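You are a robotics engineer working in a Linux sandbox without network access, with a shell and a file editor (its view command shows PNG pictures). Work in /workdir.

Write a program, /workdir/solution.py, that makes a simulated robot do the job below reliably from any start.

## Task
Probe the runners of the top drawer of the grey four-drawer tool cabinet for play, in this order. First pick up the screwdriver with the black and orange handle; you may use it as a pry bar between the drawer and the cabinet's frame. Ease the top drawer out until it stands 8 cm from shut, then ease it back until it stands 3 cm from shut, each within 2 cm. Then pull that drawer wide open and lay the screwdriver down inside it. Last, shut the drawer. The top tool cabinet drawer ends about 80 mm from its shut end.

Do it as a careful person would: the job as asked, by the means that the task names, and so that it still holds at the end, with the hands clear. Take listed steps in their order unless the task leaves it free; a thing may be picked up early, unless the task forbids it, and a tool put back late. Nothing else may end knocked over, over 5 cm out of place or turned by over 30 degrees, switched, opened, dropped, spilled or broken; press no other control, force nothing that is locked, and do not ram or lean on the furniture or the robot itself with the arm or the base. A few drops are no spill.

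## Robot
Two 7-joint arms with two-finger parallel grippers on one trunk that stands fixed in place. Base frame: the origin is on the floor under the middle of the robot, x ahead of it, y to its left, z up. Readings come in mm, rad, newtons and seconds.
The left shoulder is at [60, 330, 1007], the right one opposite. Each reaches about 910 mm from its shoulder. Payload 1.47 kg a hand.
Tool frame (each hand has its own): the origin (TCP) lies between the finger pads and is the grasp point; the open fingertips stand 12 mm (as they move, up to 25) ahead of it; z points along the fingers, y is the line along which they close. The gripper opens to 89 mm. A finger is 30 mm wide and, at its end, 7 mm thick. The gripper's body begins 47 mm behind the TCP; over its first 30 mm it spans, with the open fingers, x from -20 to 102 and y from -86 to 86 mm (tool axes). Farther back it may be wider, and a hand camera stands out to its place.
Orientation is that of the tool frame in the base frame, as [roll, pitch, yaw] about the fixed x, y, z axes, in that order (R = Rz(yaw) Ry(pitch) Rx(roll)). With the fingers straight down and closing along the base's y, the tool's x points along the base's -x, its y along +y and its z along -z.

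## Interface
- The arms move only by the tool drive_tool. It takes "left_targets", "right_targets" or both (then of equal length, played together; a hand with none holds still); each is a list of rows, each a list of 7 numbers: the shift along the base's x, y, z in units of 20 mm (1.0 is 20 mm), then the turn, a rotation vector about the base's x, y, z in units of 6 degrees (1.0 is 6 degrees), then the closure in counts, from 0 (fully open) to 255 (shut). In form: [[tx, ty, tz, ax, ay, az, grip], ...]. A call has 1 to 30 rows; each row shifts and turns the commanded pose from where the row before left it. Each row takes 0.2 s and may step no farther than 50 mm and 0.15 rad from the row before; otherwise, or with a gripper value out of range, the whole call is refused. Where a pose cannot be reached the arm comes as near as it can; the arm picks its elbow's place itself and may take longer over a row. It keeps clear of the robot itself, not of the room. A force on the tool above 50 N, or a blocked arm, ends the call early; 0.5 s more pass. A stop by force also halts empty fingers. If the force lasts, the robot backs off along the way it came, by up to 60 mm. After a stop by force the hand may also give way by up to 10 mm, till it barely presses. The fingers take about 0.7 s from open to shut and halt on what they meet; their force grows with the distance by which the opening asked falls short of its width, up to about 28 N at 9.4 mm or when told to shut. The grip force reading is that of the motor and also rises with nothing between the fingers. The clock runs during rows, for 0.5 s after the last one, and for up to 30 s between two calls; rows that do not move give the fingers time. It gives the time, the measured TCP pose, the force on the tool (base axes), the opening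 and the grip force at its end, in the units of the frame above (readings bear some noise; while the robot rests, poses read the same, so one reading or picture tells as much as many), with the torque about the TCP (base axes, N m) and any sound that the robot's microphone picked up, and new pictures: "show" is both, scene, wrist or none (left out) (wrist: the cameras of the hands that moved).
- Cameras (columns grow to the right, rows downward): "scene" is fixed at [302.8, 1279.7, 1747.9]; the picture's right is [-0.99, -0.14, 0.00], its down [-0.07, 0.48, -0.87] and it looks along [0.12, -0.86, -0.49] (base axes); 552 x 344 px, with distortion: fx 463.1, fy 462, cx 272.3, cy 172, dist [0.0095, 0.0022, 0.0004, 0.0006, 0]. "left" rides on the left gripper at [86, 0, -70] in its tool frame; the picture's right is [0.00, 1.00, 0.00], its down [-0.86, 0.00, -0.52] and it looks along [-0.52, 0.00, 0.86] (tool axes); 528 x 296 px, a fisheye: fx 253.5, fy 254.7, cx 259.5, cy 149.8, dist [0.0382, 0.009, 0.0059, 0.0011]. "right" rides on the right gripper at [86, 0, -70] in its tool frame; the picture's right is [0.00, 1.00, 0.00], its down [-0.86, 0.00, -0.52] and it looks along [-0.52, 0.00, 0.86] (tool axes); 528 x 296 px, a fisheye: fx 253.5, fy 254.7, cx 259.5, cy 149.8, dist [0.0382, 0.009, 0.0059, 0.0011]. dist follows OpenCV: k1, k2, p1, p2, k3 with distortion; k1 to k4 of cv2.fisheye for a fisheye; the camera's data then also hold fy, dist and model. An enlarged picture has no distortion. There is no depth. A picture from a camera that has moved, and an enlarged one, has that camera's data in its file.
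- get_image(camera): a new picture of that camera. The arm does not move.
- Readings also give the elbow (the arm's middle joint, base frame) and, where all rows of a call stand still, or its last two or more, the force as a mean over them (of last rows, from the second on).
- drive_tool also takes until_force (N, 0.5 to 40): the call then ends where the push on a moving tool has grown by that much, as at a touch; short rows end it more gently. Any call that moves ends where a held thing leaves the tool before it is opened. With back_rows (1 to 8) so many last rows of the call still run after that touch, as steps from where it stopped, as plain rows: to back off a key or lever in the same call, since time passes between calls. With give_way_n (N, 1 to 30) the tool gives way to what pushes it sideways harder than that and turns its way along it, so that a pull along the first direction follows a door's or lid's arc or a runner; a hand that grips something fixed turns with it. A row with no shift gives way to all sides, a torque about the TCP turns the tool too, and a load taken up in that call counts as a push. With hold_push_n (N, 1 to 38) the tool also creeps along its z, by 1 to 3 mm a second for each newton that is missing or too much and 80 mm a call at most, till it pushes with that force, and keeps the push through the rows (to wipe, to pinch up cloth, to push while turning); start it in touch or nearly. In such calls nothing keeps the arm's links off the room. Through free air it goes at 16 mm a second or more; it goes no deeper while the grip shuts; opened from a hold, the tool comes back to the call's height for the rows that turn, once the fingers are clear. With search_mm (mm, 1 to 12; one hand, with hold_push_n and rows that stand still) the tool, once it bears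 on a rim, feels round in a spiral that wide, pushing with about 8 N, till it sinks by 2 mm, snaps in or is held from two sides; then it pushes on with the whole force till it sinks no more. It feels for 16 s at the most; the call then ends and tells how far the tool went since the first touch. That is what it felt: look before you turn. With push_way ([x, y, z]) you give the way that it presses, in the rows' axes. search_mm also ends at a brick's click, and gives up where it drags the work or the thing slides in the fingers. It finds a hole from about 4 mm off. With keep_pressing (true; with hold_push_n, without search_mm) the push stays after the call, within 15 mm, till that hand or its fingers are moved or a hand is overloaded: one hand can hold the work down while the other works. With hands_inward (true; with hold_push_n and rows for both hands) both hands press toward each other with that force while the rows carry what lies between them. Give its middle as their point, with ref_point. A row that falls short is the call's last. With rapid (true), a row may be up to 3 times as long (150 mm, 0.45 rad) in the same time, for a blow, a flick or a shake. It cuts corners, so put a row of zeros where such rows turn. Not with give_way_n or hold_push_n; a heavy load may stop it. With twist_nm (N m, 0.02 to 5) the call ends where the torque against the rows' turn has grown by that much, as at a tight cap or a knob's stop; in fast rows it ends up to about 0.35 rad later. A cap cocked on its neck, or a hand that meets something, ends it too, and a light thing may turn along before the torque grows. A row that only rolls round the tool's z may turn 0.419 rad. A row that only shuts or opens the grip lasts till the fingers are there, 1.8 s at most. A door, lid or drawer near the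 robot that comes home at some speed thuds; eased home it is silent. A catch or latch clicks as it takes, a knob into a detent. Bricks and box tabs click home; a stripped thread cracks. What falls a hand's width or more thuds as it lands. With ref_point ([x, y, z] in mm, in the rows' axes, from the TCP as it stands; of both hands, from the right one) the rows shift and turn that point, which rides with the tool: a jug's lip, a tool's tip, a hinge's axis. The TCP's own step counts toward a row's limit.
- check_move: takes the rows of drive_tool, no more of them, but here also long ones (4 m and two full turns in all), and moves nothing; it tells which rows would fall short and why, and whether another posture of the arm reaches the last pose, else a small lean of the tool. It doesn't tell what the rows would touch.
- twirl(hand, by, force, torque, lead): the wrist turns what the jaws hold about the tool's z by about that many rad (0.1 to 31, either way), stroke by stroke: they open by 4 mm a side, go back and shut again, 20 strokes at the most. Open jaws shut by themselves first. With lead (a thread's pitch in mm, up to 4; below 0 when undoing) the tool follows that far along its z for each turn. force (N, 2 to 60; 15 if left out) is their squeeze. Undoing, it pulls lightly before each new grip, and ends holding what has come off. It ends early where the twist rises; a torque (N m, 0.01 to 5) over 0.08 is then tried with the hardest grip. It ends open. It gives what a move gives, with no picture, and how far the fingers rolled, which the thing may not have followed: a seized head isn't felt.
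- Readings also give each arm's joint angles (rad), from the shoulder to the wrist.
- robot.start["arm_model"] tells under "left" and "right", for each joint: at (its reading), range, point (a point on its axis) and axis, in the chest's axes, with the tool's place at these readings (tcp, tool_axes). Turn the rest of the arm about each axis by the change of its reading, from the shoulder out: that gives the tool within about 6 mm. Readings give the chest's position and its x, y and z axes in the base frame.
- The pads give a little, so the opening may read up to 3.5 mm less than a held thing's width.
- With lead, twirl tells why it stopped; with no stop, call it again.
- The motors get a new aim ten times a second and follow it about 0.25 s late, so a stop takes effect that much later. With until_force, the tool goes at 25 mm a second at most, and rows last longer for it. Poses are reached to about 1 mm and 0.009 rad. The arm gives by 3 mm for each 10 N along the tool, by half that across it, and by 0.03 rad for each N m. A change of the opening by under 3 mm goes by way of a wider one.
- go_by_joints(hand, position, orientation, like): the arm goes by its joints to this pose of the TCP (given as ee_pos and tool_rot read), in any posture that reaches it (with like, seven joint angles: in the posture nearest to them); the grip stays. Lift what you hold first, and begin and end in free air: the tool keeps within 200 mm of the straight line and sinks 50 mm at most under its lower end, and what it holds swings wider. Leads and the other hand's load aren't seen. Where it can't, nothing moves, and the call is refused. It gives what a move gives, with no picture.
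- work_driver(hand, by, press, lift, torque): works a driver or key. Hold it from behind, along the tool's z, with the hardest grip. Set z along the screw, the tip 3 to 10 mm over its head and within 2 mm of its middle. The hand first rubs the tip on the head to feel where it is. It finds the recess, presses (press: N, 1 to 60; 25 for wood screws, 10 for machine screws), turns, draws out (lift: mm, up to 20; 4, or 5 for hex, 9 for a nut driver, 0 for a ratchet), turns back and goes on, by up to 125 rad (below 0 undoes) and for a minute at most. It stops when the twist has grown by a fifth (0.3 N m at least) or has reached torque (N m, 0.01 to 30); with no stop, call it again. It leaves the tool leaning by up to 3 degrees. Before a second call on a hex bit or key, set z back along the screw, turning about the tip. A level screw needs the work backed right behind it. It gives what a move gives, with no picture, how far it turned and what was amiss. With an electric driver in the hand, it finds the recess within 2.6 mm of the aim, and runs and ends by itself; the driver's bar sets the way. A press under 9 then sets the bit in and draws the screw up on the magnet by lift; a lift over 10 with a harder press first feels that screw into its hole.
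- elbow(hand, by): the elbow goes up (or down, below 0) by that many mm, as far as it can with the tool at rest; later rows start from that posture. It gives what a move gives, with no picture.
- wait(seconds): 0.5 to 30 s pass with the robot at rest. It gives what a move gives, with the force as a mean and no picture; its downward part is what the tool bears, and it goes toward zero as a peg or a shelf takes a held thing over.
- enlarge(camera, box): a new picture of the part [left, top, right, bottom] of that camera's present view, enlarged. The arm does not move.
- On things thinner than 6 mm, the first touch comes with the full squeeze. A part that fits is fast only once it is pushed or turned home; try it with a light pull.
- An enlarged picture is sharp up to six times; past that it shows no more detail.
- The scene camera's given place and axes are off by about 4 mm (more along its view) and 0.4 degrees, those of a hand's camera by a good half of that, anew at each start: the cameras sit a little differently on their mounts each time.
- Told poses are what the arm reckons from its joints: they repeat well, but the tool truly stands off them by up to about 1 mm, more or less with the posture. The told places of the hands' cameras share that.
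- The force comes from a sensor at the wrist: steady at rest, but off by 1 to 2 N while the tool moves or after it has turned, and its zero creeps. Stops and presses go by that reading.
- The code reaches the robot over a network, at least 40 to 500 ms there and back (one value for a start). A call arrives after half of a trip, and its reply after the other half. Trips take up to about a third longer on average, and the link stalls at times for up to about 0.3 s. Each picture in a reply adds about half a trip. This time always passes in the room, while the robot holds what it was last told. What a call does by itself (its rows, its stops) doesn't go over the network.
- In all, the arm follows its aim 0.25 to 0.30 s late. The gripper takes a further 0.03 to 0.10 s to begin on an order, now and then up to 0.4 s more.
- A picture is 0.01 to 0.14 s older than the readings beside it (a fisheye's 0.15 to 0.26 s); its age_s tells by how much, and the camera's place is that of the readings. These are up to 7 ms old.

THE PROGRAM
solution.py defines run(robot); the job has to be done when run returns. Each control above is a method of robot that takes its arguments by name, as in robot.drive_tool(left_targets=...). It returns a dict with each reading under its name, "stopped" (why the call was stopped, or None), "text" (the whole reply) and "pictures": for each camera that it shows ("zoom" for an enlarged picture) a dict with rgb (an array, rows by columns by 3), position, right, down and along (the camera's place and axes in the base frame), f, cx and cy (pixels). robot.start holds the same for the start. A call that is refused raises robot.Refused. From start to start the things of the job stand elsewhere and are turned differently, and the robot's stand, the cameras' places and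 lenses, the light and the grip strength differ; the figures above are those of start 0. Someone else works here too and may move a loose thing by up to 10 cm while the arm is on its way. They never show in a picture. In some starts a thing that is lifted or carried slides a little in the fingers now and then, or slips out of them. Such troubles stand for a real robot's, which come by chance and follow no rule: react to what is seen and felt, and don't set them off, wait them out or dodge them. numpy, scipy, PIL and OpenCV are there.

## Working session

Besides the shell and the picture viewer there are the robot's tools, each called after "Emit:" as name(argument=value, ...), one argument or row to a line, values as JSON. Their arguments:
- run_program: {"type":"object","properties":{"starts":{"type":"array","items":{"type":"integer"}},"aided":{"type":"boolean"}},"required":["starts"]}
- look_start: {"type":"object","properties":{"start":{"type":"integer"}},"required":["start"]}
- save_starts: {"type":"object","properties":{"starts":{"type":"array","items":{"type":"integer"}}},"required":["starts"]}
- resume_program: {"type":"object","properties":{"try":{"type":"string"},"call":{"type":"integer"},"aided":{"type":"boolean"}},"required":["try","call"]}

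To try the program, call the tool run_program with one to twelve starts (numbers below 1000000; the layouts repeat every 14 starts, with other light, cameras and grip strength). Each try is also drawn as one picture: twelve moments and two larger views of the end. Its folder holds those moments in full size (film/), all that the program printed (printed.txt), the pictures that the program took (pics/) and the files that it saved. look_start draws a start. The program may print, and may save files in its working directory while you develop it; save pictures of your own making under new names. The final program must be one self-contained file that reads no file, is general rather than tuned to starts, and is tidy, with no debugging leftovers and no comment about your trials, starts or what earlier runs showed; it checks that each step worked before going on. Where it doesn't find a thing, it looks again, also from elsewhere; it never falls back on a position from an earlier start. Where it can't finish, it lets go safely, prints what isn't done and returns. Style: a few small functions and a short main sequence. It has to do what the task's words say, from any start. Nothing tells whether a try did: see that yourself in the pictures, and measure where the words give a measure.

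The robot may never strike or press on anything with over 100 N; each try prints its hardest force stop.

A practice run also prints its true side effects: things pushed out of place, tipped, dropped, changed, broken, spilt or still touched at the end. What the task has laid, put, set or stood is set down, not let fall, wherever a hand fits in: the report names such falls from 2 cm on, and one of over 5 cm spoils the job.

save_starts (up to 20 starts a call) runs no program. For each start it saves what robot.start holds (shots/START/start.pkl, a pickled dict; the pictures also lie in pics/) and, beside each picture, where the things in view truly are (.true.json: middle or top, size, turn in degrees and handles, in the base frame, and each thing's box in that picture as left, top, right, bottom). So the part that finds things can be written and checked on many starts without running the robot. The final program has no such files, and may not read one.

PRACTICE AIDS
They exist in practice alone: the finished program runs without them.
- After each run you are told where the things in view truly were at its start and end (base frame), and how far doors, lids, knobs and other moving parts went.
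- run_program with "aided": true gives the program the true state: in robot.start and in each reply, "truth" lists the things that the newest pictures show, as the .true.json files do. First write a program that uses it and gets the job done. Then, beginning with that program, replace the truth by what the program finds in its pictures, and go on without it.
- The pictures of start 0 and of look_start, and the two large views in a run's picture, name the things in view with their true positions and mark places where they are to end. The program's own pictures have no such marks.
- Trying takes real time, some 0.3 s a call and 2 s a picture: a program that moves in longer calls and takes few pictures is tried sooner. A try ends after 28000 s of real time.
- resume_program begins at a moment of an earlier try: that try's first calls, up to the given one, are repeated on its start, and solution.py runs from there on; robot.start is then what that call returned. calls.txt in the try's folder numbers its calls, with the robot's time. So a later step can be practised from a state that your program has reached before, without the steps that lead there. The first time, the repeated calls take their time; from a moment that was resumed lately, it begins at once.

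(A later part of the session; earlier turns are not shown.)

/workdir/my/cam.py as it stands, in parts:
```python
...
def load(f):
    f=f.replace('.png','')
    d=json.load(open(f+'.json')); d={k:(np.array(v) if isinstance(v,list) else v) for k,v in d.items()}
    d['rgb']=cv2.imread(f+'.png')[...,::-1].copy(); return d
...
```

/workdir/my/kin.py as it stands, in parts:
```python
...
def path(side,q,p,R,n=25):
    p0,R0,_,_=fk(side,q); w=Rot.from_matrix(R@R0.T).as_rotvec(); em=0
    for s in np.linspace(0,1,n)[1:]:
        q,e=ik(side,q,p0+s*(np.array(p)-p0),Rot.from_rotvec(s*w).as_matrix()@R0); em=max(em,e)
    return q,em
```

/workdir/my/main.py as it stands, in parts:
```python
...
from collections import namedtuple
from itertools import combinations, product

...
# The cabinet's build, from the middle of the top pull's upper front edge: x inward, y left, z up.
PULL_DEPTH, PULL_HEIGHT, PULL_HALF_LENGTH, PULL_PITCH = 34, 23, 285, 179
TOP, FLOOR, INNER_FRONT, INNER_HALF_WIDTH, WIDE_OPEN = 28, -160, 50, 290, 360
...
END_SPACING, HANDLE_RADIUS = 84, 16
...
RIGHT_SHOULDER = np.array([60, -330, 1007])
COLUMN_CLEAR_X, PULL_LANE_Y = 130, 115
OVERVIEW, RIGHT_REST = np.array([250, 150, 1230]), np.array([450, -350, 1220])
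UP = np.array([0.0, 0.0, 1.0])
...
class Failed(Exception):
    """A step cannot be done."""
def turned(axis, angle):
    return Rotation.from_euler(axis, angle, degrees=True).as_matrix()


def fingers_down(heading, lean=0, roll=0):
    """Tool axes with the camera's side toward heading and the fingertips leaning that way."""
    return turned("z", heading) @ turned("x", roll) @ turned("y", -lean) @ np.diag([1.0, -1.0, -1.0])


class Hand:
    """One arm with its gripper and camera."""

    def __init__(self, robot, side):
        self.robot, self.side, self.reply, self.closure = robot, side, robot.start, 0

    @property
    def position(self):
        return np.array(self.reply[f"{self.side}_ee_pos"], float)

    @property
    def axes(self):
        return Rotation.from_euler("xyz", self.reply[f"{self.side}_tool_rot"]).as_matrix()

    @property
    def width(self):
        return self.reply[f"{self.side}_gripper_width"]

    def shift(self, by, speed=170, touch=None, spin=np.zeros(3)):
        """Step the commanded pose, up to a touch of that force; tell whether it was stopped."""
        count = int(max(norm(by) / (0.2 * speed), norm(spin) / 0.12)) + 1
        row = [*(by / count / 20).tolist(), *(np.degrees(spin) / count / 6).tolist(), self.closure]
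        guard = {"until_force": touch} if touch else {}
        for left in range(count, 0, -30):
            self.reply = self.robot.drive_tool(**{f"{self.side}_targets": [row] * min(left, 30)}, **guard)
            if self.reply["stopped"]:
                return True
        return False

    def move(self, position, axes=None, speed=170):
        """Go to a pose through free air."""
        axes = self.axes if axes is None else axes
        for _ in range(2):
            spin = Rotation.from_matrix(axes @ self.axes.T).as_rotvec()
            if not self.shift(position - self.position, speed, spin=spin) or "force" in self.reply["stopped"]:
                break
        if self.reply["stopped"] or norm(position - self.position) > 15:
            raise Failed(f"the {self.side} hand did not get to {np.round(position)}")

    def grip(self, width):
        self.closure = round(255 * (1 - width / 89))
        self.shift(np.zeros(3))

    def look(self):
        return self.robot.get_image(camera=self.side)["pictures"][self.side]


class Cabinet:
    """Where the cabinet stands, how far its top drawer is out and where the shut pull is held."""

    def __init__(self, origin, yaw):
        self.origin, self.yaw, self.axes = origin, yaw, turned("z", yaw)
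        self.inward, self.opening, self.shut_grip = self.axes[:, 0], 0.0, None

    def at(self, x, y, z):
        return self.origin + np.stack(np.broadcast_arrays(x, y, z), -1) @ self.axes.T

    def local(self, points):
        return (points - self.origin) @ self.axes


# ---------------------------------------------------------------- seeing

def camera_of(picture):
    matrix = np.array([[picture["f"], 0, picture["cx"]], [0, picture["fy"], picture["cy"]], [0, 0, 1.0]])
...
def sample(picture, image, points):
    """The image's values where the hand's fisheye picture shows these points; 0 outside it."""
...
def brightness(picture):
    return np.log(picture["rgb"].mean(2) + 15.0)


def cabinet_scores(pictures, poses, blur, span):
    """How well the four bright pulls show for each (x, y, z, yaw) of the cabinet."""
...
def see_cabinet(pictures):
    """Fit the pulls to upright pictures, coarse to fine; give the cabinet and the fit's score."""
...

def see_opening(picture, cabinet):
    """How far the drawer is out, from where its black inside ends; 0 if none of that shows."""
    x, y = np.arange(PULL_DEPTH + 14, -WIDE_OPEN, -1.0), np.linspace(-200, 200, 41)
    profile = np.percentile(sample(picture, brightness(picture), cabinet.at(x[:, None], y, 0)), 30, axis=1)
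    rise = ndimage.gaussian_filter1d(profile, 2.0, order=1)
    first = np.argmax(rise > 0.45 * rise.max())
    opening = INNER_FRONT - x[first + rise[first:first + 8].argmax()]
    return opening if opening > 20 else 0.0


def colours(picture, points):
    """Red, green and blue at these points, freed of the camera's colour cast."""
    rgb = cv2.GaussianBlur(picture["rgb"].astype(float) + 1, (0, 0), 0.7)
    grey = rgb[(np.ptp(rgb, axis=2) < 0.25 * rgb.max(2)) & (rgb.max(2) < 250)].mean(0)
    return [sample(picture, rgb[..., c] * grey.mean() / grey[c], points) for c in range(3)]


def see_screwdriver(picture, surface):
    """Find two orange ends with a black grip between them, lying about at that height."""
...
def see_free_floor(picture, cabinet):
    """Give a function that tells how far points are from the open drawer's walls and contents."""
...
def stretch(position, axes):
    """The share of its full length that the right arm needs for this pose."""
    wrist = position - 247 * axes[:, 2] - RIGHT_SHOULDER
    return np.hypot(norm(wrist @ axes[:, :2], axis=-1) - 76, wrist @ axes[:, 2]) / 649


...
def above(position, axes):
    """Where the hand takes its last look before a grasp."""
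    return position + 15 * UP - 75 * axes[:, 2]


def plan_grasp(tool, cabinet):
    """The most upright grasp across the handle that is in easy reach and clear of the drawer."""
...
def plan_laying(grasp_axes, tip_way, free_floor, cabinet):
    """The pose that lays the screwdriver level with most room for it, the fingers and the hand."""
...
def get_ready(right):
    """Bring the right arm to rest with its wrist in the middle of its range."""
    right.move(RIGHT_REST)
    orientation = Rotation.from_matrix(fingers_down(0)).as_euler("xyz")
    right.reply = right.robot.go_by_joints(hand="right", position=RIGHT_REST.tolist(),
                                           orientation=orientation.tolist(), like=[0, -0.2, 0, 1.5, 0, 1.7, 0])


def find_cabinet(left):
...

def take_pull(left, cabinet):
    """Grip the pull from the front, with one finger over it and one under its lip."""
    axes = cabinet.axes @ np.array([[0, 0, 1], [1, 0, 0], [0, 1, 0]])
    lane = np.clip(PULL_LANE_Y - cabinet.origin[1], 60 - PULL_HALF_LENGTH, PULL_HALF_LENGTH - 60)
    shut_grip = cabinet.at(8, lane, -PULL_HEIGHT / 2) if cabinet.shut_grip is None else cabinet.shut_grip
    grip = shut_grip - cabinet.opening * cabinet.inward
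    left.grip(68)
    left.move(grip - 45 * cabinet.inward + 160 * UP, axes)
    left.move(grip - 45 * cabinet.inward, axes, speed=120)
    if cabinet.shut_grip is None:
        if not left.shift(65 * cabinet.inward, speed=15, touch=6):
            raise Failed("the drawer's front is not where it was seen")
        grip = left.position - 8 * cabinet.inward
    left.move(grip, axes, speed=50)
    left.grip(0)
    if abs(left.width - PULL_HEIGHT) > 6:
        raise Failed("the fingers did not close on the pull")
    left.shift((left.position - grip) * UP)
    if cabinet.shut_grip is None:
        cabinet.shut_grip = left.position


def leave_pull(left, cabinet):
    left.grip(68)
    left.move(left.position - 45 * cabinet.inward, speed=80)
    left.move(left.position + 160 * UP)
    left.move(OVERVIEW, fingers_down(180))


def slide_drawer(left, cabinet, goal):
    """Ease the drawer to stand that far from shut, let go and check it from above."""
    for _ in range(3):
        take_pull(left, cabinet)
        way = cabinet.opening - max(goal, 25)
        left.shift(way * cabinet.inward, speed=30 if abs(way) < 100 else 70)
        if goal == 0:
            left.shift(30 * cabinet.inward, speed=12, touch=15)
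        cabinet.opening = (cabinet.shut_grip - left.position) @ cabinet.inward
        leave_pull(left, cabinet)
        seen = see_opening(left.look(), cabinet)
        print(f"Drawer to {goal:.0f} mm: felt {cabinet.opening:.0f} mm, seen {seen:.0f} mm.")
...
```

View /workdir/my/m.png

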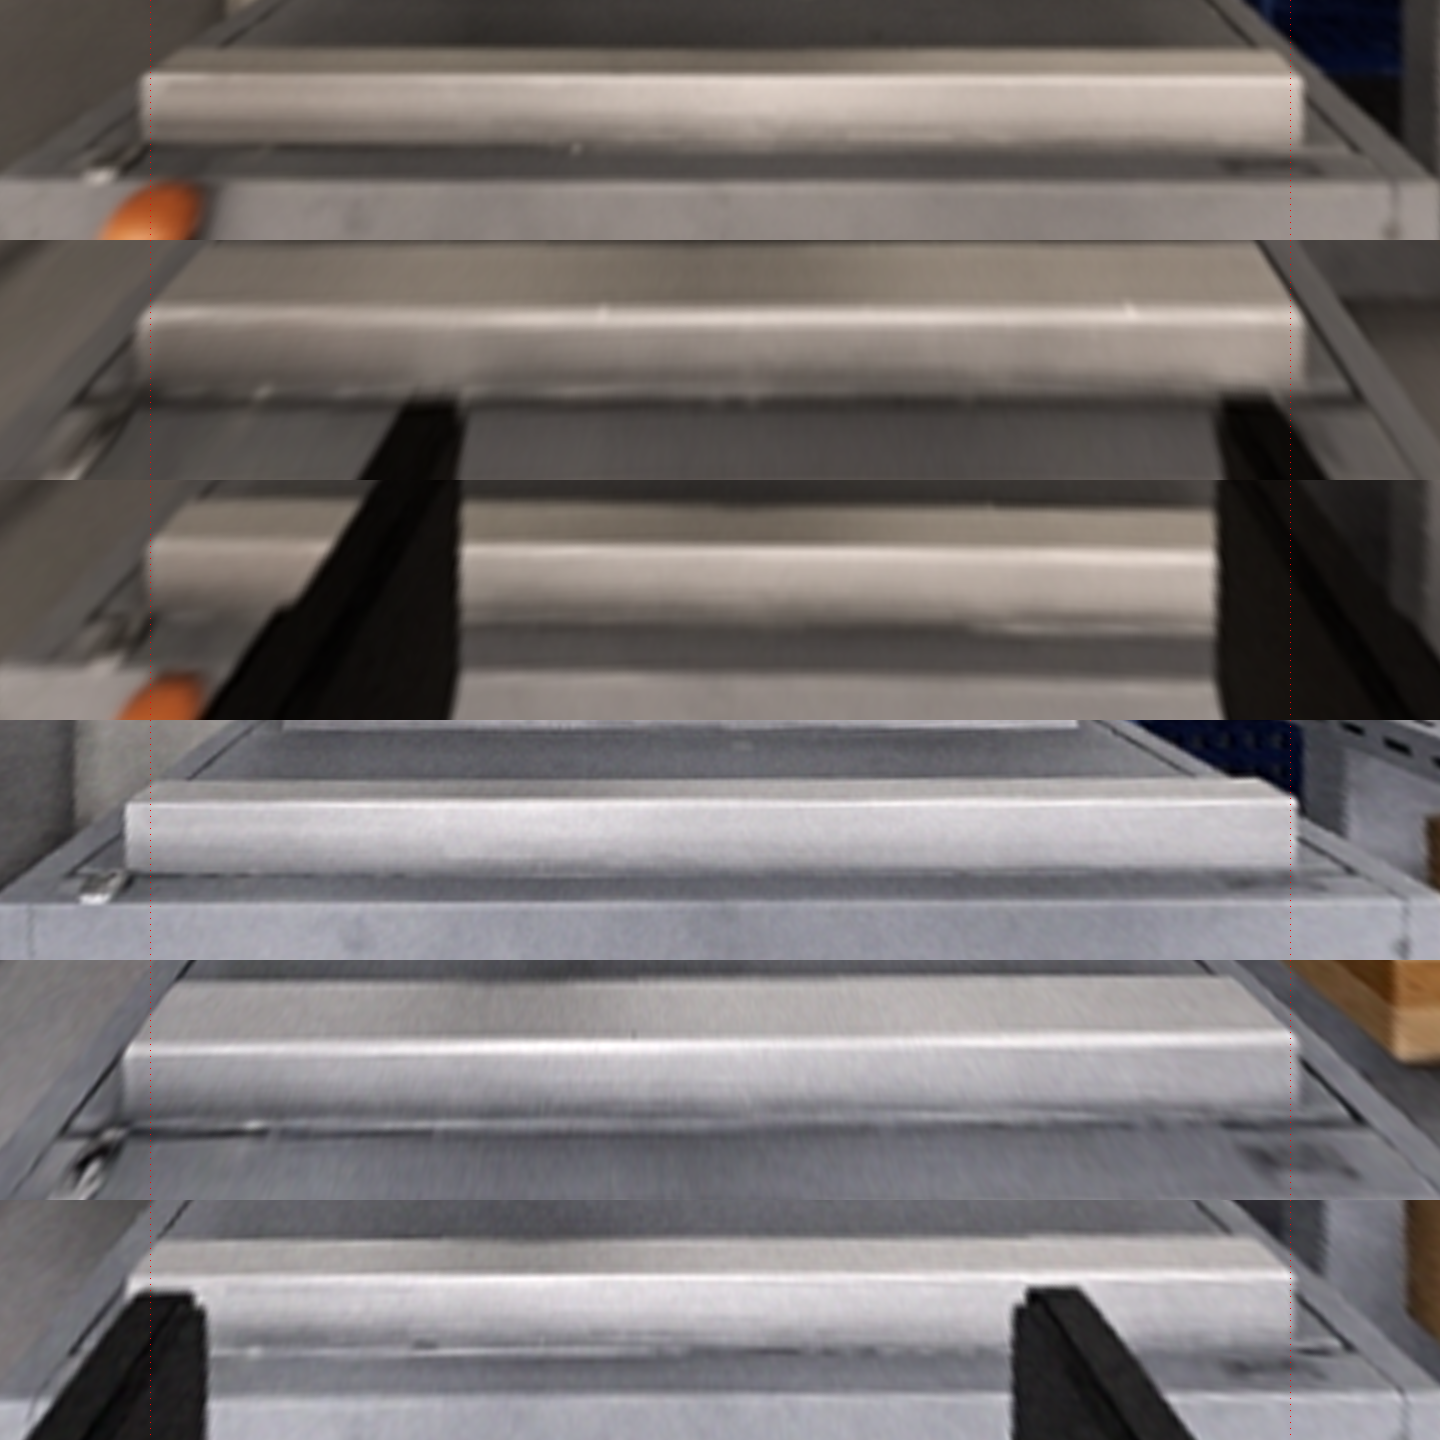

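```bash
cd /workdir && cat my/tcab.py; cat > my/t2.py <<'E'
import sys,glob; sys.path.insert(0,'my')
from cam import *; import main; from main import *
np.set_printoptions(precision=3,suppress=True,linewidth=220)
for r,yc in(('010_start11',100),('010_start0',200)):
    pics=[load(f) for f in sorted(glob.glob(f'runs/{r}/pics/*_left.png'))[1:4]]
    cab,s=see_cabinet(pics)
    for hl,span in ((285,np.arange(-330,331,10)),(292,np.arange(-330,331,5)),(292,np.arange(-320,321,5)),(297,np.arange(-330,331,5)),(295,np.arange(-330,331,10))):
        main.PULL_HALF_LENGTH=hl
        ys=np.arange(-30,31,4.)
        poses=np.array([[cab.origin[0],yc+y,cab.origin[2],cab.yaw] for y in ys])
        sc=cabinet_scores(pics,poses,1.5,span); print(r,hl,ys[sc.argmax()],sc)
    main.PULL_HALF_LENGTH=285
E
python3 my/t2.py
```

```text
import sys,glob,pickle,os,time; sys.path.insert(0,'/workdir/my')
from cam import load,json
from main import *
np.set_printoptions(precision=1,suppress=True,linewidth=200)
for d in sorted(glob.glob('runs/006_*')):
    T=json.load(open(d+'/truth.json')); hx,hy,_=[t for t in T if 'drawer' in t['name']][0]['handles'][0]
    P=[load(f) for f in sorted(glob.glob(d+'/pics/*left.png'))]
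    t=time.time(); c,s=see_cabinet(P[1:]); print(d,c.origin-[hx,hy,942],round(c.yaw,2),round(s,2),round(time.time()-t,1))
    for f in sorted(glob.glob(d+'/pics/*right.png')):
        r=see_screwdriver(load(f),970)
        if r:
            a=np.radians(T[0]['yaw']); print('     ',f[-13:],r.centre-(np.array(T[0]['centre'])-50*np.array([np.cos(a),np.sin(a),0])),round((r.heading-T[0]['yaw']+180)%360-180,1))
E=[]
for i in sorted(map(int,os.listdir('shots'))):
    d=pickle.load(open(f'shots/{i}/start.pkl','rb')); T=json.load(open(f'shots/{i}/pics/000_scene.true.json'))['things']
    hx,hy,_=[t for t in T if 'drawer' in t['name']][0]['handles'][0]
    c,s=see_cabinet([d['pictures']['left']]); E.append([*(c.origin-[hx,hy,942]),c.yaw,s*10])
E=np.array(E); print(E.mean(0),E.std(0),E.min(0),E.max(0))
for i in (0,1,2,9): print(see_cabinet([pickle.load(open(f'shots/{i}/start.pkl','rb'))['pictures']['right']])[1])
010_start11 285 10.0 [0.626 0.638 0.65  0.66  0.669 0.675 0.678 0.681 0.683 0.686 0.689 0.689 0.684 0.676 0.667 0.656]
010_start11 292 6.0 [0.652 0.66  0.67  0.681 0.692 0.703 0.711 0.717 0.72  0.721 0.718 0.712 0.705 0.696 0.687 0.679]
010_start11 292 2.0 [0.679 0.684 0.692 0.703 0.715 0.726 0.735 0.742 0.745 0.744 0.738 0.731 0.723 0.715 0.709 0.704]
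010_start11 297 2.0 [0.665 0.673 0.682 0.692 0.703 0.714 0.725 0.732 0.735 0.734 0.729 0.722 0.715 0.707 0.699 0.691]
010_start11 295 2.0 [0.653 0.661 0.67  0.681 0.693 0.704 0.713 0.721 0.724 0.724 0.719 0.713 0.705 0.696 0.688 0.68 ]
010_start0 285 10.0 [0.557 0.566 0.576 0.584 0.588 0.592 0.594 0.597 0.6   0.602 0.603 0.601 0.596 0.59  0.582 0.576]
010_start0 292 2.0 [0.576 0.586 0.598 0.608 0.617 0.624 0.628 0.63  0.631 0.63  0.628 0.624 0.617 0.611 0.605 0.6  ]
010_start0 292 -2.0 [0.601 0.61  0.62  0.629 0.638 0.646 0.65  0.651 0.649 0.645 0.642 0.638 0.633 0.63  0.628 0.626]
010_start0 297 2.0 [0.588 0.596 0.607 0.619 0.629 0.637 0.643 0.646 0.646 0.645 0.641 0.635 0.629 0.623 0.617 0.611]
010_start0 295 2.0 [0.576 0.585 0.598 0.609 0.617 0.627 0.632 0.635 0.636 0.634 0.632 0.626 0.619 0.612 0.607 0.601]
```

```bash
cd /workdir && cp my/main.py my/main_v1.py && python3 - <<'E'
s=open('my/main.py').read()
def rep(a,b,n=1):
    global s
    assert s.count(a)>=1,a
    s=s.replace(a,b)
def between(a,b,new):
    global s
    i=s.index(a); j=s.index(b,i) if b else len(s)
    s=s[:i]+new+s[j:]
rep("34, 23, 285, 179","34, 23, 292, 179")
between("COLUMN_CLEAR_X,","UP = ",'''COLUMN_CLEAR_X, TURNING_X, PULL_LANE_Y = 130, 260, 115
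OVERVIEW, LEFT_REST, RIGHT_REST = np.array([[250, 150, 1230], [330, 330, 1230], [450, -350, 1220]])
''')
between("class Hand:","class Cabinet:",'''class Hand:
    """One arm with its gripper and camera; both hands share the newest readings."""

    def __init__(self, robot, side, readings):
        self.robot, self.side, self.readings = robot, side, readings
        self.closure, self.grasp = 0, None

    @property
    def position(self):
        return np.array(self.readings[f"{self.side}_ee_pos"], float)

    @property
    def axes(self):
        return Rotation.from_euler("xyz", self.readings[f"{self.side}_tool_rot"]).as_matrix()

    @property
    def holds(self):
        """Whether the fingers are shut on something as thick as the pull or the handle."""
        return self.closure == 255 and 17 < self.readings[f"{self.side}_gripper_width"] < 40

    def shift(self, by, speed=170, touch=None, spin=np.zeros(3)):
        """Step the commanded pose, up to a touch of that force; give why it was stopped, if so."""
        count = int(max(norm(by) / (0.2 * speed), norm(spin) / 0.12)) + 1
        row = [*(by / count / 20).tolist(), *(np.degrees(spin) / count / 6).tolist(), self.closure]
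        guard = {"until_force": touch} if touch else {}
        for rest in range(count, 0, -30):
            self.readings.update(self.robot.drive_tool(**{f"{self.side}_targets": [row] * min(rest, 30)}, **guard))
            if self.readings["stopped"]:
                break
        return self.readings["stopped"]

    def move(self, position, axes=None, speed=170):
        """Go to a pose through free air."""
        axes = self.axes if axes is None else axes
        for _ in range(2):
            spin = Rotation.from_matrix(axes @ self.axes.T).as_rotvec()
            if norm(position - self.position) < 3 and norm(spin) < 0.02:
                return
            stopped = self.shift(position - self.position, speed, spin=spin)
            if not stopped or "force" in stopped:
                break
        if stopped or norm(position - self.position) > 15:
            raise Failed(f"the {self.side} hand did not get to {np.round(position)}")

    def grip(self, width):
        self.closure = round(255 * (1 - width / 89))
        self.shift(np.zeros(3))

    def look(self):
        return self.robot.get_image(camera=self.side)["pictures"][self.side]


''')
rep('''        return (points - self.origin) @ self.axes
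''','''        return (points - self.origin) @ self.axes

    def over(self, position):
        """The place over this one from which the screwdriver can pass across the cabinet."""
        return np.array([*position[:2], max(position[2], self.origin[2] + 115)])
''')
between("def see_opening(","def colours(",'''def see_opening(picture, cabinet):
    """How far the drawer is out, from where its black inside ends; 0 if none of that shows."""
    x = np.arange(INNER_FRONT - 2, -WIDE_OPEN, -1.0)
    y = cabinet.local(picture["position"])[1] + np.linspace(-70, 70, 29)
    shade = brightness(picture)
    profile = np.percentile(sample(picture, shade, cabinet.at(x[:, None], y, 0)), 30, axis=1)
    paint = np.median(sample(picture, shade, cabinet.at(INNER_FRONT + 20, y, TOP)))
    black = profile[:35].argmin()
    if profile[black] > paint - 1.0:
        return 0.0
    rim = black + np.argmax(ndimage.minimum_filter1d(profile, 25, origin=-12)[black:] > paint - 0.6)
    return INNER_FRONT - x[rim]


''')
rep('''    right.reply = right.robot.go_by_joints(hand="right", position=RIGHT_REST.tolist(),
                                           orientation=orientation.tolist(), like=[0, -0.2, 0, 1.5, 0, 1.7, 0])
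''','''    right.readings.update(right.robot.go_by_joints(
        hand="right", position=RIGHT_REST.tolist(), orientation=orientation.tolist(), like=[0, -0.2, 0, 1.5, 0, 1.7, 0]))
''')
between("def take_pull(",None,'''def take_pull(left, cabinet):
    """Grip the pull from the front, with one finger over it and one under its lip."""
    axes = cabinet.axes @ np.array([[0, 0, 1], [1, 0, 0], [0, 1, 0]])
    lane = np.clip(PULL_LANE_Y - cabinet.origin[1], 60 - PULL_HALF_LENGTH, PULL_HALF_LENGTH - 60)
    shut_grip = cabinet.at(8, lane, -PULL_HEIGHT / 2) if cabinet.shut_grip is None else cabinet.shut_grip
    grip = shut_grip - cabinet.opening * cabinet.inward
    left.grip(68)
    for place in reversed(way_from_pull(grip, axes)):
        left.move(place, axes, speed=130)
    if cabinet.shut_grip is None:
        if not left.shift(65 * cabinet.inward, speed=15, touch=6):
            raise Failed("the drawer's front is not where it was seen")
        grip = left.position - 8 * cabinet.inward
    left.move(grip, axes, speed=50)
    left.grip(0)
    left.shift((left.position - grip) * UP)
    if left.holds and cabinet.shut_grip is None:
        cabinet.shut_grip = left.position
    return left.holds


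def way_from_pull(grip, axes):
    """Back, up, and on to where the hand has room to turn."""
    x, y, z = grip - 45 * axes[:, 2]
    return np.array([(x, y, z), (x, y, z + 160), (max(x, TURNING_X), y, z + 160)])


def leave_pull(left):
    left.grip(68)
    for place in way_from_pull(left.position, left.axes):
        left.move(place, speed=130)


def slide_drawer(left, cabinet, goal):
    """Ease the drawer to stand that far from shut, let go and check it from above."""
    for _ in range(3):
        if take_pull(left, cabinet):
            way = cabinet.opening - (goal or min(cabinet.opening, 25))
            left.shift(way * cabinet.inward, speed=30 if abs(way) < 100 else 70)
            if goal == 0:
                left.shift(30 * cabinet.inward, speed=12, touch=15)
            cabinet.opening = (cabinet.shut_grip - left.position) @ cabinet.inward
        leave_pull(left)
        left.move(np.array([cabinet.origin[0] - 160 - cabinet.opening / 3.2, *OVERVIEW[1:]]), fingers_down(180))
        seen = see_opening(left.look(), cabinet)
        print(f"Drawer to {goal:.0f} mm: felt {cabinet.opening:.0f} mm, seen {seen:.0f} mm.")
        if abs(seen - cabinet.opening) > 12:
            cabinet.opening = seen
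        if abs(cabinet.opening - goal) < (8 if goal else 3):
            return
    raise Failed(f"the drawer stands at {cabinet.opening:.0f} mm")


# ---------------------------------------------------------------- the screwdriver

def find_screwdriver(right, cabinet):
    """Look over the cabinet's top and into the open drawer; give it and the height it lies on."""
    lookouts = [(170, -230, TOP), (100, -130, TOP), (270, -280, TOP), (60, -330, TOP)]
    if cabinet.opening > 150:
        lookouts[1:1] = [(-cabinet.opening / 2, y, FLOOR) for y in (-130, 0)]
    right.move(cabinet.over(right.position))
    right.grip(89)
    for x, y, level in lookouts:
        position, axes = cabinet.at(x, y, 280), fingers_down(15, 31)
        while stretch(position, axes) > 0.97:
            position[:2] += 0.02 * (RIGHT_SHOULDER - position)[:2]
        right.move(position, axes)
        surface = cabinet.origin[2] + level
        tool = see_screwdriver(right.look(), surface)
        if tool:
            return tool, surface
    raise Failed("the screwdriver was not found")


def aim_at_screwdriver(right, cabinet):
    """Hover over the screwdriver till a close look shows it where the hand is aimed."""
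    tool = None
    for _ in range(6):
        if tool is None:
            tool, surface = find_screwdriver(right, cabinet)
            right.grip(60)
        position, axes = plan_grasp(tool, cabinet)
        right.move(cabinet.over(above(position, axes)), axes)
        right.move(above(position, axes), axes)
        aimed, tool = tool, see_screwdriver(right.look(), surface)
        if tool and norm(tool.centre - aimed.centre) < 8 and abs((tool.heading - aimed.heading + 180) % 360 - 180) < 4:
            return tool
    raise Failed("the screwdriver did not show clearly from close by")


def pick_up(right, cabinet):
    """Take the screwdriver by its handle, unless it is in the hand."""
    for _ in range(5):
        if right.holds:
            return
        tool = aim_at_screwdriver(right, cabinet)
        axes = right.axes
        position = tool.centre - 12 * axes[:, 2]
        if not right.shift(position + 12 * UP - right.position, speed=25, touch=6):
            right.shift(-28 * UP, speed=10, touch=4)
        if right.position[2] < position[2] + 10:
            right.shift(5 * UP)
            right.grip(0)
        if not right.holds:
            right.grip(60)
        right.grasp = axes, turned("z", tool.heading)[:, 0]
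        right.move(above(position, axes), speed=70)
        right.move(cabinet.over(right.position), speed=90)
        x, y, z = cabinet.local(right.position)
        if x > 0:  # keep it over the top, away from the edges
            right.move(cabinet.at(np.clip(x, 150, 220), max(y, -230), z), speed=90)
    raise Failed("the screwdriver did not stay in the fingers")


def set_down(right, position):
    """Lower the screwdriver and let go if it rests at this place; tell whether it did."""
    if right.holds:
        right.move(position + 45 * UP, speed=90)
    for force in (5, 12):
        if right.holds and right.shift((position - right.position - 16) * UP, speed=12, touch=force):
            if right.holds and right.position[2] < position[2] + 12:
                right.grip(50)
                return True
    return False


def lay_in_drawer(right, left, cabinet):
    """Lay the screwdriver on a free part of the drawer's floor and see that it lies there."""
    free_floor = see_free_floor(left.look(), cabinet)
    left.move(LEFT_REST)
    for _ in range(4):
        pick_up(right, cabinet)
        position, axes = plan_laying(*right.grasp, free_floor, cabinet)
        right.move(cabinet.over(position), axes, speed=120)
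        laid = set_down(right, position)
        right.move(cabinet.over(position), speed=110)
        if laid and see_screwdriver(right.look(), cabinet.origin[2] + FLOOR):
            right.move(RIGHT_REST, fingers_down(20))
            return
    raise Failed("the screwdriver did not come to rest on the drawer's floor")


def let_go(left, right):
    """Leave the pull, and set the screwdriver down on what is under it."""
    with suppress(Failed, left.robot.Refused):
        if left.holds:
            leave_pull(left)
    with suppress(Failed, right.robot.Refused):
        if right.holds and right.shift(-300 * UP, speed=25, touch=5):
            right.grip(50)
            right.shift(100 * UP)


def run(robot):
    readings = dict(robot.start)
    left, right = Hand(robot, "left", readings), Hand(robot, "right", readings)
    to_do = {"pick up the screwdriver": lambda: pick_up(right, cabinet),
             "ease the drawer out to 8 cm": lambda: slide_drawer(left, cabinet, 80),
             "ease it back to 3 cm": lambda: slide_drawer(left, cabinet, 30),
             "pull it wide open": lambda: slide_drawer(left, cabinet, min(WIDE_OPEN, cabinet.origin[0] - COLUMN_CLEAR_X)),
             "lay the screwdriver in it": lambda: lay_in_drawer(right, left, cabinet),
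             "shut it": lambda: slide_drawer(left, cabinet, 0)}
    try:
        get_ready(right)
        cabinet = find_cabinet(left)
        for step in list(to_do):
            to_do[step]()
            del to_do[step]
    except (Failed, robot.Refused) as reason:
        let_go(left, right)
        print(f"Stopped: {reason}. Not done: {'; '.join(to_do)}.")
''')
rep("from itertools","from contextlib import suppress\nfrom itertools")
open('my/main.py','w').write(s)
E
cat > my/t1.py <<'E'
import sys,glob; sys.path.insert(0,'my')
from cam import *; from main import *
for r in('010_start11','010_start0'):
    F=sorted(glob.glob(f'runs/{r}/pics/*_left.png'))
    cab,s=see_cabinet([load(f) for f in F[1:4]]); print(cab.origin,cab.yaw,s)
    print([see_opening(load(f),cab) for f in F[1:]])
E
python3 my/t1.py
cat > my/debug.py <<'E'


_run = run
class _Spy:
    def __init__(s, robot): s._r = robot; s.start = robot.start; s.Refused = robot.Refused; s.n = 0; s.f = open('log.txt', 'w')
    def __getattr__(s, name):
        fn = getattr(s._r, name)
        def call(**kw):
            import sys
            r = fn(**kw); s.n += 1
            fr, names = sys._getframe(1), []
            while fr and len(names) < 6: names.append(fr.f_code.co_name); fr = fr.f_back
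            who = '/'.join([f for f in names if f not in ('run', '<module>', 'shift', '<lambda>', 'call', '_run_code')][:3][::-1])
            side = 'left' if 'left_targets' in kw or kw.get('camera') == 'left' else 'right'
            t = f"{s.n} {who} {side[0].upper()}"
            if side + '_ee_pos' in r:
                t += f" t={r['clock']} p={r[side+'_ee_pos']} F={r[side+'_wrist_force']} w={r['left_gripper_width']}/{r['right_gripper_width']} q={[round(v,1) for v in r[side+'_joint angles']]}"
            known = ('left_', 'right_', 'left joints', 'right joints', 'chest', 'clock', 'text', 'pictures', 'truth', 'stopped', 'stops so', 'taken')
            t += ''.join(f' [{k}: {v}]' for k, v in r.items() if not k.startswith(known))
            if r.get('stopped'): t += ' STOP ' + ('touch' if 'as much as was asked' in r['stopped'] else r['stopped'])
            if name == 'get_image':
                for th in r.get('truth', []):
                    if 'screwdriver' in th['name']: t += f" TRUE tool {th['handles'][0]} yaw {th['yaw']} tilt {th['tilt']} cz {th['centre'][2]}"
                    if th['name'] == 'top tool cabinet drawer': t += f" TRUE drawer {th['now']}"
            s.f.write(t + '\n'); s.f.flush()
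            return r
        return call
def _logged(spy, name):
    fn = globals()[name]
    def call(*a, **k):
        if name == 'set_down' and a[0].holds and 'truth' in spy.start:
            c = a[0].position + 12 * a[0].axes[:, 2]
            spy.f.write(f'   in hand, expected {c}\n'); see_screwdriver(a[0].look(), c[2] - 5 - HANDLE_RADIUS)
        r = fn(*a, **k); t = r
        if name == 'see_cabinet': t = (r[0].origin, r[0].yaw, r[1])
        if name.startswith('plan_'): t = (r[0], Rotation.from_matrix(r[1] @ np.diag([1, -1, -1])).as_euler('ZXY', degrees=True))
        spy.f.write(f'   = {name} {t}\n'); spy.f.flush(); return r
    globals()[name] = call
def run(robot):
    np.set_printoptions(precision=1, suppress=True, legacy='1.25')
    spy = _Spy(robot)
    for n in ('see_cabinet', 'see_screwdriver', 'see_opening', 'plan_grasp', 'plan_laying', 'set_down'): _logged(spy, n)
    _run(spy)
E
cat my/main.py my/debug.py > solution.py
```

```text
[530.  103.9 938. ] -0.3999999999999999 0.7856076674386435
[0.0, 0.0, 0.0, np.float64(79.0), np.float64(31.0), np.float64(361.0), np.float64(361.0), 0.0]
[475.  199.2 940. ] 0.0 0.6883404690188734
[0.0, 0.0, 0.0, np.float64(75.0), np.float64(28.0)]
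```

Emit:
run_program(
  starts=[0,1,2,3,4,5,6,7,8,9,10,13],
  aided=true,
)

```text
start 0: the program ran to its end; ended at 164 s after 82 calls; force stops 0; side effects: none; picture: runs/011_start0/film.png
truly, at the start (base frame, mm): cross screwdriver middle [773.0, -82.0, 985.0], turned -164.0 degrees; top tool cabinet drawer middle [628.0, 200.0, 840.0], slid to 0.0 (shut 0.0, open 375.0)
truly, at the end (base frame, mm): top tool cabinet drawer middle [628.0, 200.0, 840.0], slid to -0.0 (shut 0.0, open 375.0)
truly, parts that move: top tool cabinet drawer slides from 0 (shut) to 375 (open) mm: 0 at the start, 0 to 345.1 on the way, -0 at the end; second tool cabinet drawer slides from 0 (shut) to 375 (open) mm: 0 at the start, 0 to 0 on the way, 0 at the end
Drawer to 80 mm: felt 78 mm, seen 75 mm.
Drawer to 30 mm: felt 32 mm, seen 29 mm.
Drawer to 345 mm: felt 344 mm, seen 345 mm.
Drawer to 0 mm: felt -1 mm, seen 0 mm.

start 1: the program ran to its end; ended at 167 s after 81 calls; force stops 0; side effects: none; picture: runs/011_start1/film.png
truly, at the start (base frame, mm): cross screwdriver middle [753.0, -155.0, 985.0], turned -34.0 degrees; top tool cabinet drawer middle [628.0, 100.0, 840.0], slid to 0.0 (shut 0.0, open 375.0); flat carton blank middle [730.0, 108.0, 997.0], turned -91.0 degrees
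truly, at the end (base frame, mm): top tool cabinet drawer middle [628.0, 100.0, 840.0], slid to -0.0 (shut 0.0, open 375.0)
truly, parts that move: top tool cabinet drawer slides from 0 (shut) to 375 (open) mm: 0 at the start, 0 to 349.1 on the way, -0 at the end; second tool cabinet drawer slides from 0 (shut) to 375 (open) mm: 0 at the start, 0 to 0 on the way, 0 at the end
Drawer to 80 mm: felt 79 mm, seen 77 mm.
Drawer to 30 mm: felt 32 mm, seen 29 mm.
Drawer to 348 mm: felt 348 mm, seen 353 mm.
Drawer to 0 mm: felt -0 mm, seen 0 mm.

start 2: the program ran to its end; ended at 158 s after 82 calls; force stops 0; side effects: none; picture: runs/011_start2/film.png
truly, at the start (base frame, mm): cross screwdriver middle [788.0, -91.0, 985.0], turned -4.0 degrees; top tool cabinet drawer middle [628.0, 150.0, 840.0], slid to 0.0 (shut 0.0, open 375.0)
truly, at the end (base frame, mm): top tool cabinet drawer middle [628.0, 150.0, 840.0], slid to -0.0 (shut 0.0, open 375.0)
truly, parts that move: top tool cabinet drawer slides from 0 (shut) to 375 (open) mm: 0 at the start, 0 to 343.8 on the way, -0 at the end; second tool cabinet drawer slides from 0 (shut) to 375 (open) mm: 0 at the start, 0 to 0 on the way, 0 at the end
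Drawer to 80 mm: felt 78 mm, seen 76 mm.
Drawer to 30 mm: felt 32 mm, seen 29 mm.
Drawer to 344 mm: felt 344 mm, seen 343 mm.
Drawer to 0 mm: felt -0 mm, seen 0 mm.

start 3: the program ran to its end; ended at 45 s after 25 calls; force stops 0; side effects: none; picture: runs/011_start3/film.png
truly, at the start (base frame, mm): cross screwdriver middle [558.0, 54.0, 985.0], turned 81.0 degrees; top tool cabinet drawer middle [628.0, 200.0, 840.0], slid to 0.0 (shut 0.0, open 375.0)
truly, at the end (base frame, mm): cross screwdriver middle [618.0, 49.0, 1018.0], turned 79.0 degrees; top tool cabinet drawer middle [628.0, 200.0, 840.0], slid to 0.0 (shut 0.0, open 375.0); flat carton blank middle [730.0, 208.0, 997.0], turned -91.0 degrees; flat carton blank middle [730.0, 204.0, 985.0], turned -90.0 degrees; flat carton blank middle [733.0, 206.0, 991.0], turned -88.0 degrees; flat carton blank middle [730.0, 200.0, 973.0], turned -89.0 degrees; flat carton blank middle [733.0, 202.0, 979.0], turned -92.0 degrees
truly, parts that move: top tool cabinet drawer slides from 0 (shut) to 375 (open) mm: 0 at the start, 0 to 0 on the way, 0 at the end; second tool cabinet drawer slides from 0 (shut) to 375 (open) mm: 0 at the start, 0 to 0 on the way, 0 at the end
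Stopped: the right hand did not get to [ 622.   -4. 1082.]. Not done: pick up the screwdriver; ease the drawer out to 8 cm; ease it back to 3 cm; pull it wide open; lay the screwdriver in it; shut it.

start 4: the program ran to its end; ended at 178 s after 82 calls; force stops 0; side effects: none; picture: runs/011_start4/film.png
truly, at the start (base frame, mm): cross screwdriver middle [628.0, -90.0, 985.0], turned 160.0 degrees; top tool cabinet drawer middle [678.0, 150.0, 840.0], slid to 0.0 (shut 0.0, open 375.0)
truly, at the end (base frame, mm): top tool cabinet drawer middle [678.0, 150.0, 840.0], slid to -0.0 (shut 0.0, open 375.0)
truly, parts that move: top tool cabinet drawer slides from 0 (shut) to 375 (open) mm: 0 at the start, 0 to 359.5 on the way, -0 at the end; second tool cabinet drawer slides from 0 (shut) to 375 (open) mm: 0 at the start, 0 to 0 on the way, 0 at the end
Drawer to 80 mm: felt 79 mm, seen 78 mm.
Drawer to 30 mm: felt 31 mm, seen 30 mm.
Drawer to 360 mm: felt 359 mm, seen 363 mm.
Drawer to 0 mm: felt -1 mm, seen 0 mm.

start 5: the program ran to its end; ended at 189 s after 96 calls; force stops 0; side effects: none; picture: runs/011_start5/film.png
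truly, at the start (base frame, mm): cross screwdriver middle [753.0, -88.0, 985.0], turned -13.0 degrees; top tool cabinet drawer middle [628.0, 200.0, 840.0], slid to 0.0 (shut 0.0, open 375.0); flat carton blank middle [730.0, 208.0, 997.0], turned -91.0 degrees; flat carton blank middle [730.0, 204.0, 985.0], turned -90.0 degrees; flat carton blank middle [733.0, 206.0, 991.0], turned -88.0 degrees; flat carton blank middle [730.0, 200.0, 973.0], turned -89.0 degrees; flat carton blank middle [733.0, 202.0, 979.0], turned -92.0 degrees
truly, at the end (base frame, mm): top tool cabinet drawer middle [628.0, 200.0, 840.0], slid to -0.0 (shut 0.0, open 375.0)
truly, parts that move: top tool cabinet drawer slides from 0 (shut) to 375 (open) mm: 0 at the start, 0 to 345.6 on the way, -0 at the end; second tool cabinet drawer slides from 0 (shut) to 375 (open) mm: 0 at the start, 0 to 0 on the way, 0 at the end
Drawer to 80 mm: felt 79 mm, seen 75 mm.
Drawer to 30 mm: felt 32 mm, seen 28 mm.
Drawer to 348 mm: felt 346 mm, seen 346 mm.
Drawer to 0 mm: felt 0 mm, seen 0 mm.

start 6: the program ran to its end; ended at 159 s after 82 calls; force stops 0; side effects: none; picture: runs/011_start6/film.png
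truly, at the start (base frame, mm): cross screwdriver middle [603.0, -171.0, 985.0], turned 71.0 degrees; top tool cabinet drawer middle [628.0, 100.0, 840.0], slid to 0.0 (shut 0.0, open 375.0)
truly, at the end (base frame, mm): top tool cabinet drawer middle [628.0, 100.0, 840.0], slid to -0.0 (shut 0.0, open 375.0)
truly, parts that move: top tool cabinet drawer slides from 0 (shut) to 375 (open) mm: 0 at the start, 0 to 343.9 on the way, -0 at the end; second tool cabinet drawer slides from 0 (shut) to 375 (open) mm: 0 at the start, 0 to 0 on the way, 0 at the end
Drawer to 80 mm: felt 79 mm, seen 80 mm.
Drawer to 30 mm: felt 32 mm, seen 33 mm.
Drawer to 345 mm: felt 343 mm, seen 347 mm.
Drawer to 0 mm: felt -1 mm, seen 0 mm.

start 7: the program ran to its end; ended at 202 s after 82 calls; force stops 0; side effects: none; picture: runs/011_start7/film.png
truly, at the start (base frame, mm): cross screwdriver middle [586.0, -75.0, 985.0], turned 77.0 degrees; top tool cabinet drawer middle [628.0, 200.0, 840.0], slid to 0.0 (shut 0.0, open 375.0)
truly, at the end (base frame, mm): top tool cabinet drawer middle [628.0, 200.0, 840.0], slid to 0.0 (shut 0.0, open 375.0)
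truly, parts that move: top tool cabinet drawer slides from 0 (shut) to 375 (open) mm: 0 at the start, 0 to 348.6 on the way, 0 at the end; second tool cabinet drawer slides from 0 (shut) to 375 (open) mm: 0 at the start, 0 to 0 on the way, 0 at the end
Drawer to 80 mm: felt 78 mm, seen 78 mm.
Drawer to 30 mm: felt 31 mm, seen 30 mm.
Drawer to 348 mm: felt 348 mm, seen 352 mm.
Drawer to 0 mm: felt -1 mm, seen 0 mm.

start 8: the program ran to its end; ended at 174 s after 82 calls; force stops 0; side effects: none; picture: runs/011_start8/film.png
truly, at the start (base frame, mm): cross screwdriver middle [745.0, -170.0, 985.0], turned 6.0 degrees; top tool cabinet drawer middle [628.0, 150.0, 840.0], slid to 0.0 (shut 0.0, open 375.0)
truly, at the end (base frame, mm): top tool cabinet drawer middle [628.0, 150.0, 840.0], slid to -0.0 (shut 0.0, open 375.0)
truly, parts that move: top tool cabinet drawer slides from 0 (shut) to 375 (open) mm: 0 at the start, 0 to 341 on the way, -0 at the end; second tool cabinet drawer slides from 0 (shut) to 375 (open) mm: 0 at the start, 0 to 0 on the way, 0 at the end
Drawer to 80 mm: felt 78 mm, seen 76 mm.
Drawer to 30 mm: felt 30 mm, seen 30 mm.
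Drawer to 342 mm: felt 339 mm, seen 338 mm.
Drawer to 0 mm: felt -2 mm, seen 0 mm.

start 9: the program ran to its end; ended at 194 s after 95 calls; force stops 0; side effects: none; picture: runs/011_start9/film.png
truly, at the start (base frame, mm): cross screwdriver middle [688.0, -205.0, 985.0], turned 172.0 degrees; top tool cabinet drawer middle [628.0, 100.0, 840.0], slid to 0.0 (shut 0.0, open 375.0); flat carton blank middle [730.0, 108.0, 997.0], turned -91.0 degrees; flat carton blank middle [733.0, 106.0, 991.0], turned -88.0 degrees; flat carton blank middle [730.0, 104.0, 985.0], turned -90.0 degrees; flat carton blank middle [733.0, 102.0, 979.0], turned -92.0 degrees; flat carton blank middle [730.0, 100.0, 973.0], turned -89.0 degrees
truly, at the end (base frame, mm): top tool cabinet drawer middle [628.0, 100.0, 840.0], slid to -0.0 (shut 0.0, open 375.0)
truly, parts that move: top tool cabinet drawer slides from 0 (shut) to 375 (open) mm: 0 at the start, 0 to 345.9 on the way, -0 at the end; second tool cabinet drawer slides from 0 (shut) to 375 (open) mm: 0 at the start, 0 to 0 on the way, 0 at the end; third tool cabinet drawer slides from 0 (shut) to 375 (open) mm: 0 at the start, 0 to 0 on the way, 0 at the end
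Drawer to 80 mm: felt 78 mm, seen 75 mm.
Drawer to 30 mm: felt 32 mm, seen 28 mm.
Drawer to 346 mm: felt 346 mm, seen 345 mm.
Drawer to 0 mm: felt 0 mm, seen 0 mm.

start 10: the program ran to its end; ended at 169 s after 82 calls; force stops 0; side effects: none; picture: runs/011_start10/film.png
truly, at the start (base frame, mm): cross screwdriver middle [793.0, -223.0, 985.0], turned 4.0 degrees; top tool cabinet drawer middle [628.0, 100.0, 840.0], slid to 0.0 (shut 0.0, open 375.0); flat carton blank middle [730.0, 108.0, 997.0], turned -91.0 degrees; flat carton blank middle [733.0, 106.0, 991.0], turned -88.0 degrees; flat carton blank middle [730.0, 104.0, 985.0], turned -90.0 degrees
truly, at the end (base frame, mm): top tool cabinet drawer middle [628.0, 100.0, 840.0], slid to 0.0 (shut 0.0, open 375.0)
truly, parts that move: top tool cabinet drawer slides from 0 (shut) to 375 (open) mm: 0 at the start, 0 to 351.7 on the way, 0 at the end; second tool cabinet drawer slides from 0 (shut) to 375 (open) mm: 0 at the start, 0 to 0 on the way, 0 at the end
Drawer to 80 mm: felt 78 mm, seen 78 mm.
Drawer to 30 mm: felt 31 mm, seen 31 mm.
Drawer to 350 mm: felt 351 mm, seen 352 mm.
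Drawer to 0 mm: felt -0 mm, seen 0 mm.

start 13: the program ran to its end; ended at 227 s after 98 calls; force stops 0; side effects: none; picture: runs/011_start13/film.png
truly, at the start (base frame, mm): cross screwdriver middle [756.0, -140.0, 985.0], turned 178.0 degrees; top tool cabinet drawer middle [628.0, 150.0, 840.0], slid to 0.0 (shut 0.0, open 375.0)
truly, at the end (base frame, mm): cross screwdriver middle [396.0, 320.0, 799.0], turned -128.0 degrees; top tool cabinet drawer middle [280.0, 150.0, 840.0], slid to 347.9 (shut 0.0, open 375.0); top tool cabinet drawer inside top [383.0, 150.0, 783.0], turned -90.0 degrees; adjustable spanner middle [493.0, 170.0, 791.0], turned -86.0 degrees; spanner middle [383.0, 150.0, 787.0], turned -90.0 degrees; pliers middle [265.0, 140.0, 791.0], turned -95.0 degrees; flat carton blank middle [730.0, 154.0, 985.0], turned -90.0 degrees; flat carton blank middle [730.0, 150.0, 973.0], turned -89.0 degrees; flat carton blank middle [730.0, 158.0, 997.0], turned -91.0 degrees; flat carton blank middle [733.0, 152.0, 979.0], turned -92.0 degrees; flat carton blank middle [733.0, 156.0, 991.0], turned -88.0 degrees; second tool cabinet drawer middle [628.0, 150.0, 661.0], slid to 0.0 (shut 0.0, open 375.0); tape measure middle [403.0, -70.0, 817.0], turned -10.0 degrees
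truly, parts that move: top tool cabinet drawer slides from 0 (shut) to 375 (open) mm: 0 at the start, 0 to 347.9 on the way, 347.9 at the end; second tool cabinet drawer slides from 0 (shut) to 375 (open) mm: 0 at the start, 0 to 0 on the way, 0 at the end; third tool cabinet drawer slides from 0 (shut) to 375 (open) mm: 0 at the start, 0 to 0 on the way, 0 at the end
Drawer to 80 mm: felt 79 mm, seen 78 mm.
Drawer to 30 mm: felt 32 mm, seen 30 mm.
Drawer to 349 mm: felt 349 mm, seen 350 mm.
Stopped: the screwdriver did not come to rest on the drawer's floor. Not done: lay the screwdriver in it; shut it.
```

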